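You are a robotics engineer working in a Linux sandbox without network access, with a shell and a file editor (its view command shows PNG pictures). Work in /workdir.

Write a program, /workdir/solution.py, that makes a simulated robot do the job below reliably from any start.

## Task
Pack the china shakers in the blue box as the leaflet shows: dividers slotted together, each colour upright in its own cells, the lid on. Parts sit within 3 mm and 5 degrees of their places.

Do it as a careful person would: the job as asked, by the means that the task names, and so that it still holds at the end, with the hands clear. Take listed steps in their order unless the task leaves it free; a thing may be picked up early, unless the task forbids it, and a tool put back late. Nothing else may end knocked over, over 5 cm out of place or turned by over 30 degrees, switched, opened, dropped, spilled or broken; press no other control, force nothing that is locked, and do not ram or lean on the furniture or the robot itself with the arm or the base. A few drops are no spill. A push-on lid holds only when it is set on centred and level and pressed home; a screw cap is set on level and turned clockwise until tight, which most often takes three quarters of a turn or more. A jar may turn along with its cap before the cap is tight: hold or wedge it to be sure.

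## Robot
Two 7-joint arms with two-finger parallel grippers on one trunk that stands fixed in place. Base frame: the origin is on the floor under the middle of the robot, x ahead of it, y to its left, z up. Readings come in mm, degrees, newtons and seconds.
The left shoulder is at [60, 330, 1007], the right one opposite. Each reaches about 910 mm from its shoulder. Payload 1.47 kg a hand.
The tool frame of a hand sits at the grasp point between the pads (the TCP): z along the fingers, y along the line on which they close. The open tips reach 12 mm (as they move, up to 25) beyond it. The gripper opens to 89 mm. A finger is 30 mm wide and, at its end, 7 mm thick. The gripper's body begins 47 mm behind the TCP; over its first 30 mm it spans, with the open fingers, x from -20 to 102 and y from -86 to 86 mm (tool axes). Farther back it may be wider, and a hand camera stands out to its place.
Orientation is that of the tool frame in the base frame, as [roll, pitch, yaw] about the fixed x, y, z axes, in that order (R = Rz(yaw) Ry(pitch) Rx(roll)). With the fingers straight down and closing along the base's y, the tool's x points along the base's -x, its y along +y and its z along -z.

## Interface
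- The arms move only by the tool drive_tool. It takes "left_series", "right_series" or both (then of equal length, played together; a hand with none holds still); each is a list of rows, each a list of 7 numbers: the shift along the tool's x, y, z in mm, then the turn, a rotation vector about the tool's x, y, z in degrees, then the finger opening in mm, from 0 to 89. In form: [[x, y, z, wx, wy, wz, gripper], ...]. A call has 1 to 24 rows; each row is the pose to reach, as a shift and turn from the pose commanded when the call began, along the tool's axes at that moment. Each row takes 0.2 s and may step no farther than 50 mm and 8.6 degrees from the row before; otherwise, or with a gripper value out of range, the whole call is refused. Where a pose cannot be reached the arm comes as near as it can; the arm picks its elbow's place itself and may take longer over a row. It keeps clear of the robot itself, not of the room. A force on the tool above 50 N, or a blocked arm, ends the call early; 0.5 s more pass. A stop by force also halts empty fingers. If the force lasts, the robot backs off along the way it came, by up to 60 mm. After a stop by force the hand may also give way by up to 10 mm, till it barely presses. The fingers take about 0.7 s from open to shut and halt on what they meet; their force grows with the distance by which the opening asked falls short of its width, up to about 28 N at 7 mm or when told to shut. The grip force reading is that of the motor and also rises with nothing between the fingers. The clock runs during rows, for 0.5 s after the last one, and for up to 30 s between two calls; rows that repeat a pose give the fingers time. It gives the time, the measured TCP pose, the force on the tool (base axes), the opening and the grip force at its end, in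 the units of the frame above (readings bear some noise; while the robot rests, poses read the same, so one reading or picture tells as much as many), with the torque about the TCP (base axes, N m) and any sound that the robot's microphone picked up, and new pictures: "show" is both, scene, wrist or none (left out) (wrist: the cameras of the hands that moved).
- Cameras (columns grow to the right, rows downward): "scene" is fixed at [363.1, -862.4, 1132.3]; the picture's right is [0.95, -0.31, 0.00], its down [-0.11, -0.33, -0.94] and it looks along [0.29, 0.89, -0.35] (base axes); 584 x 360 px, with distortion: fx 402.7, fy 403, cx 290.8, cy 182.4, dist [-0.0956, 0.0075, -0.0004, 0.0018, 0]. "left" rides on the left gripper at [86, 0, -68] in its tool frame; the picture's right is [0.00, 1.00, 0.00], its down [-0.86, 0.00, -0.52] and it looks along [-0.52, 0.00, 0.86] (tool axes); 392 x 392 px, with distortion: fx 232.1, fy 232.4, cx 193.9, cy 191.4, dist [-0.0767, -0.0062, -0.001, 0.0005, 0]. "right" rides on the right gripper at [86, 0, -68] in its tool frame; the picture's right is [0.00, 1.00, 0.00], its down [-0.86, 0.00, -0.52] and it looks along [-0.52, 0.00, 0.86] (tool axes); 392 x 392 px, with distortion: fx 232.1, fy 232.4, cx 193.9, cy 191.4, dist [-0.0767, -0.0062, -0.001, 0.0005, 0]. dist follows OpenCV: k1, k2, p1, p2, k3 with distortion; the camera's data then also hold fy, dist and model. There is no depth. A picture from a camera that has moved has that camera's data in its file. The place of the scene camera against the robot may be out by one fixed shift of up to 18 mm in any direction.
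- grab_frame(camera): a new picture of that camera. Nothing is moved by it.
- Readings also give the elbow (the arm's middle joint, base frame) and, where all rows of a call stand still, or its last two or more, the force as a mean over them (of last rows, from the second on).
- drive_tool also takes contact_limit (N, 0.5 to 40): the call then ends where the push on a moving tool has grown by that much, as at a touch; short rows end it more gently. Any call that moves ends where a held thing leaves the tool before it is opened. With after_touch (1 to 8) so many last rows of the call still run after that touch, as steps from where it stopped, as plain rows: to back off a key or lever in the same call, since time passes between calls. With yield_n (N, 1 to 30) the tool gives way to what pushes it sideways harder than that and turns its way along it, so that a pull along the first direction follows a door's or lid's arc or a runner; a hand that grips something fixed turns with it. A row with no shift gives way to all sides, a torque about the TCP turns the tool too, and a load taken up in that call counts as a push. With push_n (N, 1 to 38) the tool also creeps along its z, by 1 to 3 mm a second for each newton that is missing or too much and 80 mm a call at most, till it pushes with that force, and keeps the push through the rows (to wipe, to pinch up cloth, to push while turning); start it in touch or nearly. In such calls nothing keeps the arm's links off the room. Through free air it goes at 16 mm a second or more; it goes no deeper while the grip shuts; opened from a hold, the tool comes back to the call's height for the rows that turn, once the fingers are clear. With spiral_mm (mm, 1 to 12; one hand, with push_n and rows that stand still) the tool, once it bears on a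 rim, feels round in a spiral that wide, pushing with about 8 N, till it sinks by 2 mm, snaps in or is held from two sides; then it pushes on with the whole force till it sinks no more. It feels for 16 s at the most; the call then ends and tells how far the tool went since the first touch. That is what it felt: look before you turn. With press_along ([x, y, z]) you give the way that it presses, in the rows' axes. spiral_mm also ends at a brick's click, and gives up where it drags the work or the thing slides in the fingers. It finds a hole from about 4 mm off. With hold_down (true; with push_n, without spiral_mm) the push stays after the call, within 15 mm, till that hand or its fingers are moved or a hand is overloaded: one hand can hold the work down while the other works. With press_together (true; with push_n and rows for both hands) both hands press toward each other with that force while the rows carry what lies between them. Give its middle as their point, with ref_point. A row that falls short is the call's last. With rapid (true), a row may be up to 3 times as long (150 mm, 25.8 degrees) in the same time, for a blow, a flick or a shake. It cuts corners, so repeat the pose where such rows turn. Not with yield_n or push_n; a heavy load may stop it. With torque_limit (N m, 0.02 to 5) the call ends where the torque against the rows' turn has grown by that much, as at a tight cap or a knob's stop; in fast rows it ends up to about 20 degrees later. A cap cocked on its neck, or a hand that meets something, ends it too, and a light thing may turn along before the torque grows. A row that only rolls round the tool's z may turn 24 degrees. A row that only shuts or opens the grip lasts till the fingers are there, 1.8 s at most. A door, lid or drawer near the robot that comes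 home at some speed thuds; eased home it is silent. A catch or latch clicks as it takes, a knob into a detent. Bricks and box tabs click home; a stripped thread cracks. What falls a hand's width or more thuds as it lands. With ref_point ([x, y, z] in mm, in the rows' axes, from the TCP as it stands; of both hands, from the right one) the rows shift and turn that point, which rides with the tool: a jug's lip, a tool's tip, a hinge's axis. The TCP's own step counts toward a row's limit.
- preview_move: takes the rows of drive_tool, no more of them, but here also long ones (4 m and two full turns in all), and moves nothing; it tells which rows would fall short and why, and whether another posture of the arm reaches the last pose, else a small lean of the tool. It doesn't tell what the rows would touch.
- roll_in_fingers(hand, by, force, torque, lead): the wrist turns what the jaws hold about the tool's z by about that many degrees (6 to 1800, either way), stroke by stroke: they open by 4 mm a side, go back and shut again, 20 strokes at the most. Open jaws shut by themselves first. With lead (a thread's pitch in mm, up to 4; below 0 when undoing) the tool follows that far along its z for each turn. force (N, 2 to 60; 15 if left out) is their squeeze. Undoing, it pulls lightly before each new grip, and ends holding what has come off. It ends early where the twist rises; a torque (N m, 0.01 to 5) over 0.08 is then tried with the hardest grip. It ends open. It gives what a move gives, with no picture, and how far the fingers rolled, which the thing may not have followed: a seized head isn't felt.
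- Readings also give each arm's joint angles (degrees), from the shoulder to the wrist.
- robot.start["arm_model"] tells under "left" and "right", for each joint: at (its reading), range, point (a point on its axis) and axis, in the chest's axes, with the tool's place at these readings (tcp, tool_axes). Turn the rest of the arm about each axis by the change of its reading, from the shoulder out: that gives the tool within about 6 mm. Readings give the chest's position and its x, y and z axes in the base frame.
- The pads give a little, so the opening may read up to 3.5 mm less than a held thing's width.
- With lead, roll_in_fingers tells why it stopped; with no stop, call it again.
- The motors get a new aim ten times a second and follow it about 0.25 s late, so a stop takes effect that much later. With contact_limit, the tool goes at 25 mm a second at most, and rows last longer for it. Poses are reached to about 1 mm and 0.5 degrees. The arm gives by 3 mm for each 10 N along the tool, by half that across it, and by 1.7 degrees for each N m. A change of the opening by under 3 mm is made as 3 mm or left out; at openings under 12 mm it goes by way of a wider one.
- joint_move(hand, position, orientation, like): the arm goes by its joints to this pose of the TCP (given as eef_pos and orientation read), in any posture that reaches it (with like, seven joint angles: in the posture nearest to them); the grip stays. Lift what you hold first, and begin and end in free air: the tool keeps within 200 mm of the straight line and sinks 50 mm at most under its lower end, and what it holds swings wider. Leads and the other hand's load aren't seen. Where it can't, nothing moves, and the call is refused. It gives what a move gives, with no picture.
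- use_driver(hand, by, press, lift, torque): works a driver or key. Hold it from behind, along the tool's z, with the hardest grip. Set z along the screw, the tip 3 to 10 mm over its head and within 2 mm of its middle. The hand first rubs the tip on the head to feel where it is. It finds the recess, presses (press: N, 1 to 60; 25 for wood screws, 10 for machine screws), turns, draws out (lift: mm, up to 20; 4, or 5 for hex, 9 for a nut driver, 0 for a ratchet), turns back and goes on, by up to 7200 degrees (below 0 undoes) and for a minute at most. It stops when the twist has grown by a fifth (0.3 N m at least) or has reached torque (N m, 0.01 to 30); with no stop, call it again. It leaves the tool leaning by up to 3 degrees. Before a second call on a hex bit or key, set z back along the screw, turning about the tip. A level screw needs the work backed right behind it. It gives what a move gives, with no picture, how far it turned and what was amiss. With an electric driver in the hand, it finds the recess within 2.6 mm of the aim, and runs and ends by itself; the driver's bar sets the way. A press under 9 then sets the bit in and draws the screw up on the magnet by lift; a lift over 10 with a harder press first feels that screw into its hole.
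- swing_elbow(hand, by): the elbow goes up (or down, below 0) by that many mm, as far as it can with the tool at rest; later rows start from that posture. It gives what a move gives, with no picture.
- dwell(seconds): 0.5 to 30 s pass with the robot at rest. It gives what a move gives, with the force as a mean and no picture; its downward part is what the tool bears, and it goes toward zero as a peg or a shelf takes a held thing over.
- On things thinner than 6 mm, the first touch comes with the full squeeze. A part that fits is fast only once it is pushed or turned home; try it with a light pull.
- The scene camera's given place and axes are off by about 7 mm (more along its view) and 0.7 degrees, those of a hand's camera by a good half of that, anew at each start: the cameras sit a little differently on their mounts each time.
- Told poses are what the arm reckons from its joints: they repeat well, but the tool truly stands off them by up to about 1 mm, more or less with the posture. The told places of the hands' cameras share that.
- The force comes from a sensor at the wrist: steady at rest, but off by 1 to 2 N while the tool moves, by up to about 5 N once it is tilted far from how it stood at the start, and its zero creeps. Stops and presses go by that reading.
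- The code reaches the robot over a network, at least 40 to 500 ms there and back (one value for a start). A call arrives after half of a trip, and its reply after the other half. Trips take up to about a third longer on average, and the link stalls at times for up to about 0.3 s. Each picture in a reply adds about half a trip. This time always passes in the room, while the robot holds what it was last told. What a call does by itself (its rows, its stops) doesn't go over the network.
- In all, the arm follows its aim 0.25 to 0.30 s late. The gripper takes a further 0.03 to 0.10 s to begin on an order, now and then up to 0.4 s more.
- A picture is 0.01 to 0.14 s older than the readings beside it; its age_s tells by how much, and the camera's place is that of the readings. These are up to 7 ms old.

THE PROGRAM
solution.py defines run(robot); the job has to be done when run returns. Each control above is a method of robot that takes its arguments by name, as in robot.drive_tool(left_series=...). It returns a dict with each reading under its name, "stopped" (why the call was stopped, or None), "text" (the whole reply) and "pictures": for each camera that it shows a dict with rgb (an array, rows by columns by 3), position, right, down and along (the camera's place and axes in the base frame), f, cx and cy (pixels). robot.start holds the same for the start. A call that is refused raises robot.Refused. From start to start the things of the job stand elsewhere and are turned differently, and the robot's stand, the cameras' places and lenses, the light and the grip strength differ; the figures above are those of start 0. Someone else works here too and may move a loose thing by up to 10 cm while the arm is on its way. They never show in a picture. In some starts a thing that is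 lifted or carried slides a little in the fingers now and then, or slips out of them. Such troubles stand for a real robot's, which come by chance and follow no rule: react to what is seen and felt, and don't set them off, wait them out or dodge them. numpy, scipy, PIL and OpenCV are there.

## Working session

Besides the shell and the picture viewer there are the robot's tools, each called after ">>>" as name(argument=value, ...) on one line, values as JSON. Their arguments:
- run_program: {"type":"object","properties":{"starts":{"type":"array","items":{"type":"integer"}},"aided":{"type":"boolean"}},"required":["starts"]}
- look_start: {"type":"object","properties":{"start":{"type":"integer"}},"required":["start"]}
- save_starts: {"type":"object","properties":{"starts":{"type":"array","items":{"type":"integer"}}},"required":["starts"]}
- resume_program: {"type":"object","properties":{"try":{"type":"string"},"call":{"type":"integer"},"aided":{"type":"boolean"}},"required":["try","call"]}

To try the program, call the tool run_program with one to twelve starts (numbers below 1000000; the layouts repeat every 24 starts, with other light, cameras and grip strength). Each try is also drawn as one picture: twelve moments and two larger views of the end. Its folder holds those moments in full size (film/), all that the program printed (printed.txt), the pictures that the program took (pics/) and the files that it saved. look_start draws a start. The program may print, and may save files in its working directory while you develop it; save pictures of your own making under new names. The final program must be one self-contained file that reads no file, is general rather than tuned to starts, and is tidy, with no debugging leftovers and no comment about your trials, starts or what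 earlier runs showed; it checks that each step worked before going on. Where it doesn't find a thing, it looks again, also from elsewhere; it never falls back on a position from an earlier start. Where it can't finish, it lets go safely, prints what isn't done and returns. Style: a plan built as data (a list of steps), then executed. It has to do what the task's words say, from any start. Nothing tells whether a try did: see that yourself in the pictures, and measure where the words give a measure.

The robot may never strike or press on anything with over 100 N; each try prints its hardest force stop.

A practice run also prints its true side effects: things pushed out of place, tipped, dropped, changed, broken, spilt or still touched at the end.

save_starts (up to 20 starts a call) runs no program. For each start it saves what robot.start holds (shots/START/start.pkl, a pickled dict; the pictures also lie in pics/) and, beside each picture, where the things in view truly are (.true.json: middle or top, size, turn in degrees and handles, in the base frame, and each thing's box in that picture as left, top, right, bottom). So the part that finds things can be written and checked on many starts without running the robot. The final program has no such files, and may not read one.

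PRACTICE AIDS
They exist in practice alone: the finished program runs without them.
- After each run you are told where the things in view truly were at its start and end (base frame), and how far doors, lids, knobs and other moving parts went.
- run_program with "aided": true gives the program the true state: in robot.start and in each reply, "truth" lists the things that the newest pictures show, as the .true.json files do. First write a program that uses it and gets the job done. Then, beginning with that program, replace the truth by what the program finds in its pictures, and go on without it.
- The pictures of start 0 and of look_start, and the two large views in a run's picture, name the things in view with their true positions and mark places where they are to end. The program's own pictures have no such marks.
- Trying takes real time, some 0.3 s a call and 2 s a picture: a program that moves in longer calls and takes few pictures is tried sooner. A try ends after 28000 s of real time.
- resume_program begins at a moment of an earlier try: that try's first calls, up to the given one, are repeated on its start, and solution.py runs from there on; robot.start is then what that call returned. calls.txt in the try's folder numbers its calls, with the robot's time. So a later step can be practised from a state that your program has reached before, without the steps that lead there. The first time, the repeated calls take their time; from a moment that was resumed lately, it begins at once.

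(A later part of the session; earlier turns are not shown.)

View /workdir/v/ends.png

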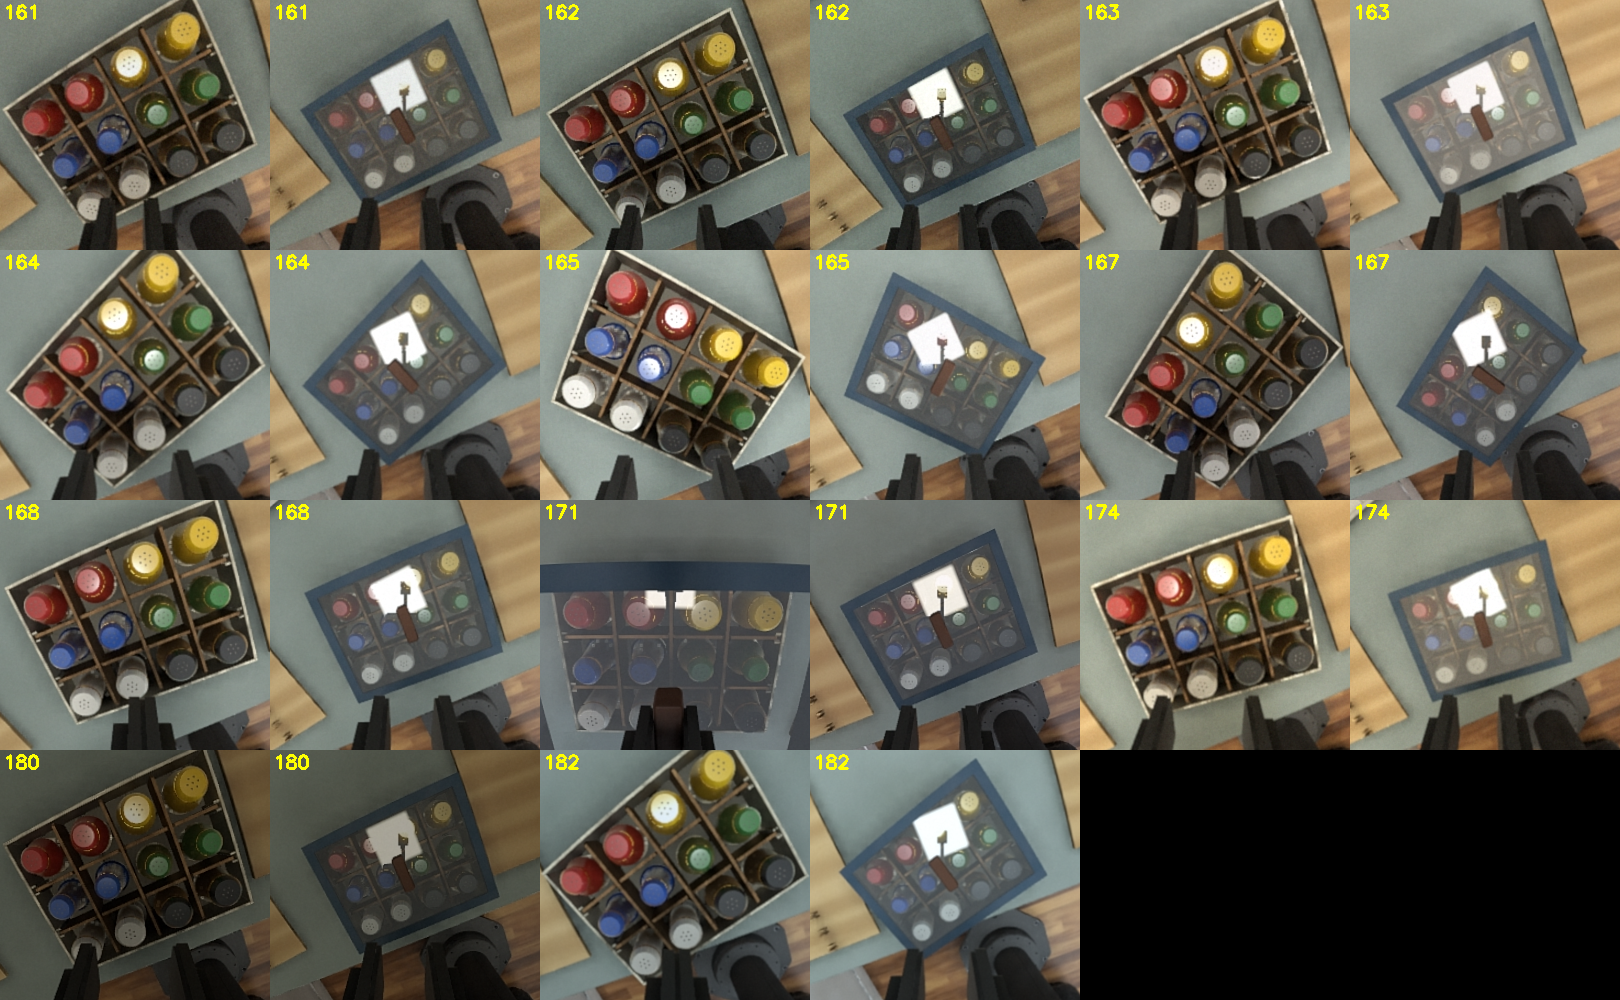

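View /workdir/v/a.png

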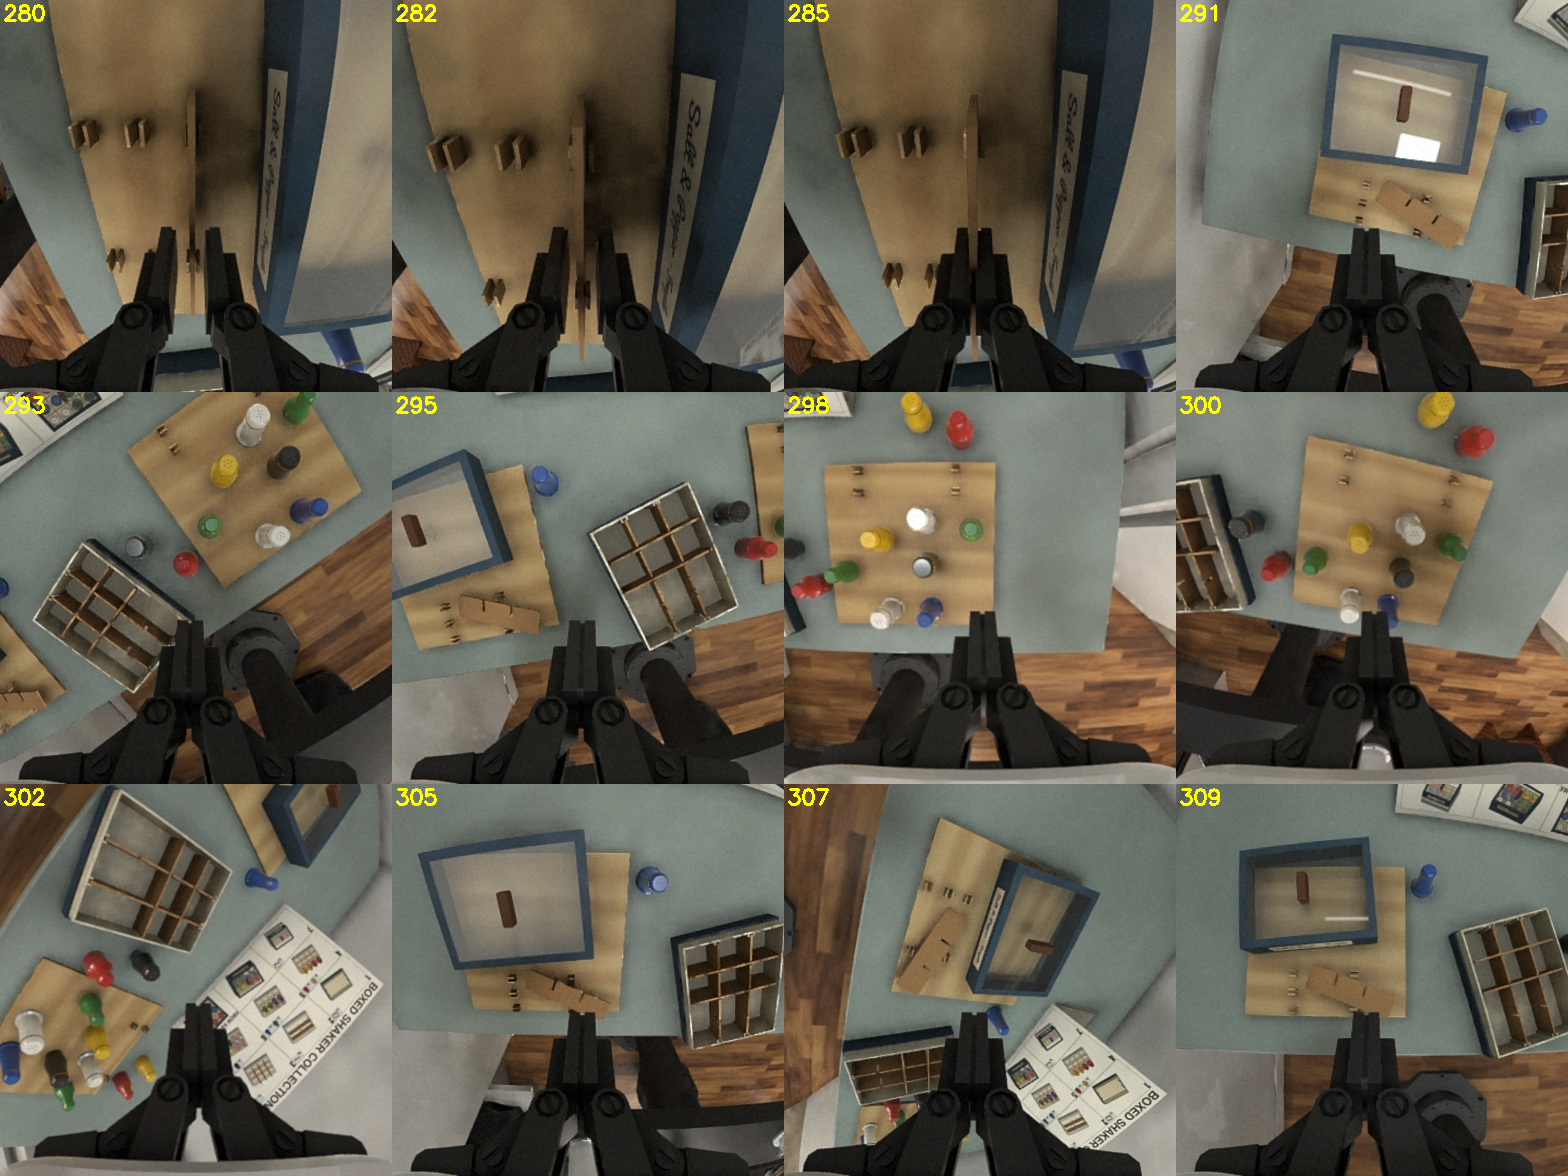

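```bash
cd /workdir && cmp solution.py /tmp/final_037.py && echo same && python3 unused.py solution.py && python3 -m py_compile solution.py && wc -l solution.py && grep -nE "open\(|truth|dbg|LOG|pickle|imwrite|\.save\(|time\.sleep" solution.py; awk 'length>120' solution.py | wc -l; ls; sed -n 1,80p solution.py
```

```text
same
def run
undefined set()
2287 solution.py
0
__pycache__
build.sh
chk.py
dbg.txt
dev
ed.py
final.py
lib.py
meas.py
old
pics
rep.sh
runs
shots
solution.py
start0
t.py
t2.py
t3.py
t_find.py
t_plan.py
t_scene.py
t_stock.py
t_wb.py
t_wb2.py
unused.py
v
v.py
"""Packs the china shakers in their box.

The hands' cameras find the parts by fitting their shapes to edges in the pictures.  PLAN, at the end of this file,
lists the leaflet's steps; for each, a part is fetched, lined up over its place by sight, let down by touch, and
measured where it stands.
"""
import functools
import itertools
from collections import Counter, namedtuple

import cv2
import numpy as np
from scipy import ndimage
from scipy.linalg import block_diag
from scipy.spatial import ConvexHull
from scipy.spatial.transform import Rotation

inv = np.linalg.inv
norm = np.linalg.norm
UP = np.array([0.0, 0.0, 1.0])


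class Trouble(Exception):
    """A step did not go as planned."""


# --------------------------------------------------------------------------
# Poses: 4 x 4 matrices in mm, angles in degrees
# --------------------------------------------------------------------------

def frame(axes=np.eye(3), origin=(0, 0, 0)):
    pose = np.eye(4)
    pose[:3, :3], pose[:3, 3] = axes, origin
    return pose


def shift(x=0.0, y=0.0, z=0.0):
    return frame(origin=(x, y, z))


def turn(x=0.0, y=0.0, z=0.0):
    return frame(Rotation.from_rotvec([x, y, z], degrees=True).as_matrix())


def apply(pose, points):
    return np.asarray(points, float) @ pose[:3, :3].T + pose[:3, 3]


def turn_of(pose):
    return Rotation.from_matrix(pose[:3, :3]).as_rotvec(degrees=True)


def unit(vectors):
    return vectors / np.maximum(norm(vectors, axis=-1, keepdims=True), 1e-9)


def wrap(angle):
    return (angle + 180) % 360 - 180


def bearing(vectors):
    return np.degrees(np.arctan2(vectors[..., 1], vectors[..., 0]))


def polar(angle, length=1.0):
    return length * np.array([np.cos(np.radians(angle)), np.sin(np.radians(angle))])


def angle_between(a, b):
    return np.degrees(np.arccos(np.clip(unit(a) @ unit(b), -1, 1)))


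def tipping(axis):
    """The least turn that takes the vertical to this axis."""
    hinge = np.cross(UP, axis)
    return turn(*unit(hinge) * angle_between(UP, axis))


def about(point, motion):
    return shift(*point) @ motion @ shift(*-point)
```

```bash
cd /workdir && grep -nE "^\s*#|\"\"\"" solution.py | grep -iE "start|trial|run |earlier|practice|tried|tune" ; echo ---; tail -150 solution.py
```

```text
1303:        """Bring a hand to a pose.  An arm that has wound up its shoulder tells its place poorly: it starts afresh."""
---
            if any(relay(bench, part) for part in sorted(parts, key=lambda part: part.tilt)):
                continue
            move = packing_move(bench, parts, place)
            if not move.hand:
                raise Trouble(f'no {name} shaker can be got at')
        if not move.hand:
            prepare(bench, steps)
            continue
        if name not in SHAKERS:
            inspect(bench, move.hand, move.part)
            move = packing_move(bench, [move.part], place)
        if move.hand and take(bench, move):
            return move.hand
    raise Trouble(f'no {name} can be brought to its place')


def put_back(bench, hand):
    """Free a hand: a shaker is stood at a free spot, anything else goes back to where it was taken.
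    Where that cannot be done, the load is let down onto what is under it."""
    part = hand.load
    goals = [hand.origin @ shift(y=aside) for aside in (0, 0.8, -0.8, 1.8, -1.8)]
    if part.name in SHAKERS:
        poses, costs = spot_poses(part, *free_spots(bench, part, [], 35), (0, -9, 9, 95, -95))
        _, goal = best_set_down(bench, hand, part, Grasp(inv(hand.grip), hand.gap, 0, 0), poses, costs)
        goals = goals[:1] if goal is None else [goal, goals[0]]
    try:
        if any(set_down(bench, hand, goal) for goal in goals):
            return
    except Trouble:
        if not (hand.load and holds(hand)):
            raise
    ease(hand, raised(hand.pose, TABLE - 5 - bench.bulk(hand, hand.pose)[:, 2].min()), 2, 3)
    let_go(hand)


def recover(bench):
    """Get clear of whatever went wrong, with empty hands."""
    hand = bench.active
    if hand:
        hand.open_to(hand.order)
        if hand.load and not holds(hand):
            bench.things.remove(hand.load)
            hand.load = None
        hand.drive(hand.route([bench.aloft(hand, hand.pose)], 12))
        if hand.load:
            put_back(bench, hand)


def check_shakers(bench):
    """Look into the box from all sides; tells whether each shaker still stands in its place."""
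    hand = bench.nearest_hand(bench.box.middle)
    views = bench.look_at(hand, bench.box.middle, (-90, 0, 90), 250)
    if not (views and bench.measure_box(views)):
        raise Trouble('the box is no longer where it was')
    for part in bench.all(*SHAKERS):
        step, part.packed = part.packed, None
        locate(part, AT_REST, views, bench.standing)
        expect(bench, part, views)
        if misfit(bench, part, step.place) < 1.2:
            part.packed = step
    return not bench.loose(*SHAKERS)


# --------------------------------------------------------------------------
# The job
# --------------------------------------------------------------------------

# A step of the leaflet, the part that it adds, and that part's place in the box.
Step = namedtuple('Step', 'number part place')

ROWS = (('red', 'red', 'yellow', 'yellow'),
        ('blue', 'blue', 'green', 'green'),
        ('white', 'white', 'black', 'black'))
PLAN = [*(Step(2, 'long divider', shift(0, y * PITCH, FLOOR)) for y in (0.5, -0.5)),
        *(Step(3, 'short divider', shift(x * PITCH, 0, FLOOR) @ turn(z=90)) for x in (-1, 0, 1)),
        *(Step(4 + row, colour, shift((column - 1.5) * PITCH, (1 - row) * PITCH, FLOOR))
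          for row, colours in enumerate(ROWS) for column, colour in enumerate(colours)),
        Step(7, 'lid', shift(z=LEDGE))]
MAX_ROUNDS, MAX_FAILURES = 70, 6


def turn_to_come(bench, step):
    """The leaflet's order; within a step, parts far from the table's edge go first and so clear a way for the rest."""
    ranks = [-1 if bench.in_box(part) else bench.exposure(part.middle) for part in bench.loose(step.part)]
    return step.number, min(ranks, default=np.inf)


def steps_left(bench):
    """Tick off the steps whose part is in its place, and give the others in their order."""
    def open_steps():
        return [step for step in PLAN if not any(thing.packed is step for thing in bench.things)]

    for step in open_steps():
        for part in bench.loose(step.part):
            if misfit(bench, part, step.place) < 1:
                part.packed = step
                break
    return sorted(open_steps(), key=lambda step: turn_to_come(bench, step))


def do_next_step(bench, steps):
    step = steps[0]
    if len(steps) == len(PLAN):
        prepare(bench, steps)
    if step.part != 'lid' or any(map(bench.in_box, bench.all('lid'))) or check_shakers(bench):
        insert(bench, fetch(bench, steps), step.place)


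def get_ready(bench):
    for hand in sorted(bench.hands, key=lambda hand: abs(hand.pose[1, 3])):
        hand.order = 0.0
        hand.repose(hand.rest)
        hand.open_to(0)


def start_over(bench, begun):
    recover(bench)
    bench.take_stock(begun)


def stand_clear(bench):
    recover(bench)
    bench.use(None)


def run(robot):
    """Work through the plan.  After any trouble the hands get clear and everything is found anew."""
    def attempt(action, *arguments):
        try:
            action(bench, *arguments)
        except Exception as trouble:  # besides Trouble: a refused call, or a fit that breaks down
            print(f'Setback: {trouble}.')
            failures[len(steps)] += 1
            return False
        return True

    bench, steps, begun, failures, sure = Bench(robot), PLAN, [], Counter(), False
    attempt(get_ready)
    for _ in range(MAX_ROUNDS):
        sure = sure or attempt(start_over, begun)
        if sure:
            steps = steps_left(bench)
        if not steps or failures[len(steps)] > MAX_FAILURES:
            break
        if sure:
            begun = steps[:1]
            sure = attempt(do_next_step, steps)
    if not attempt(stand_clear):
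        attempt(stand_clear)
    print('Not done: ' + ', '.join(step.part for step in steps) if steps else 'The box is packed and closed.')
```

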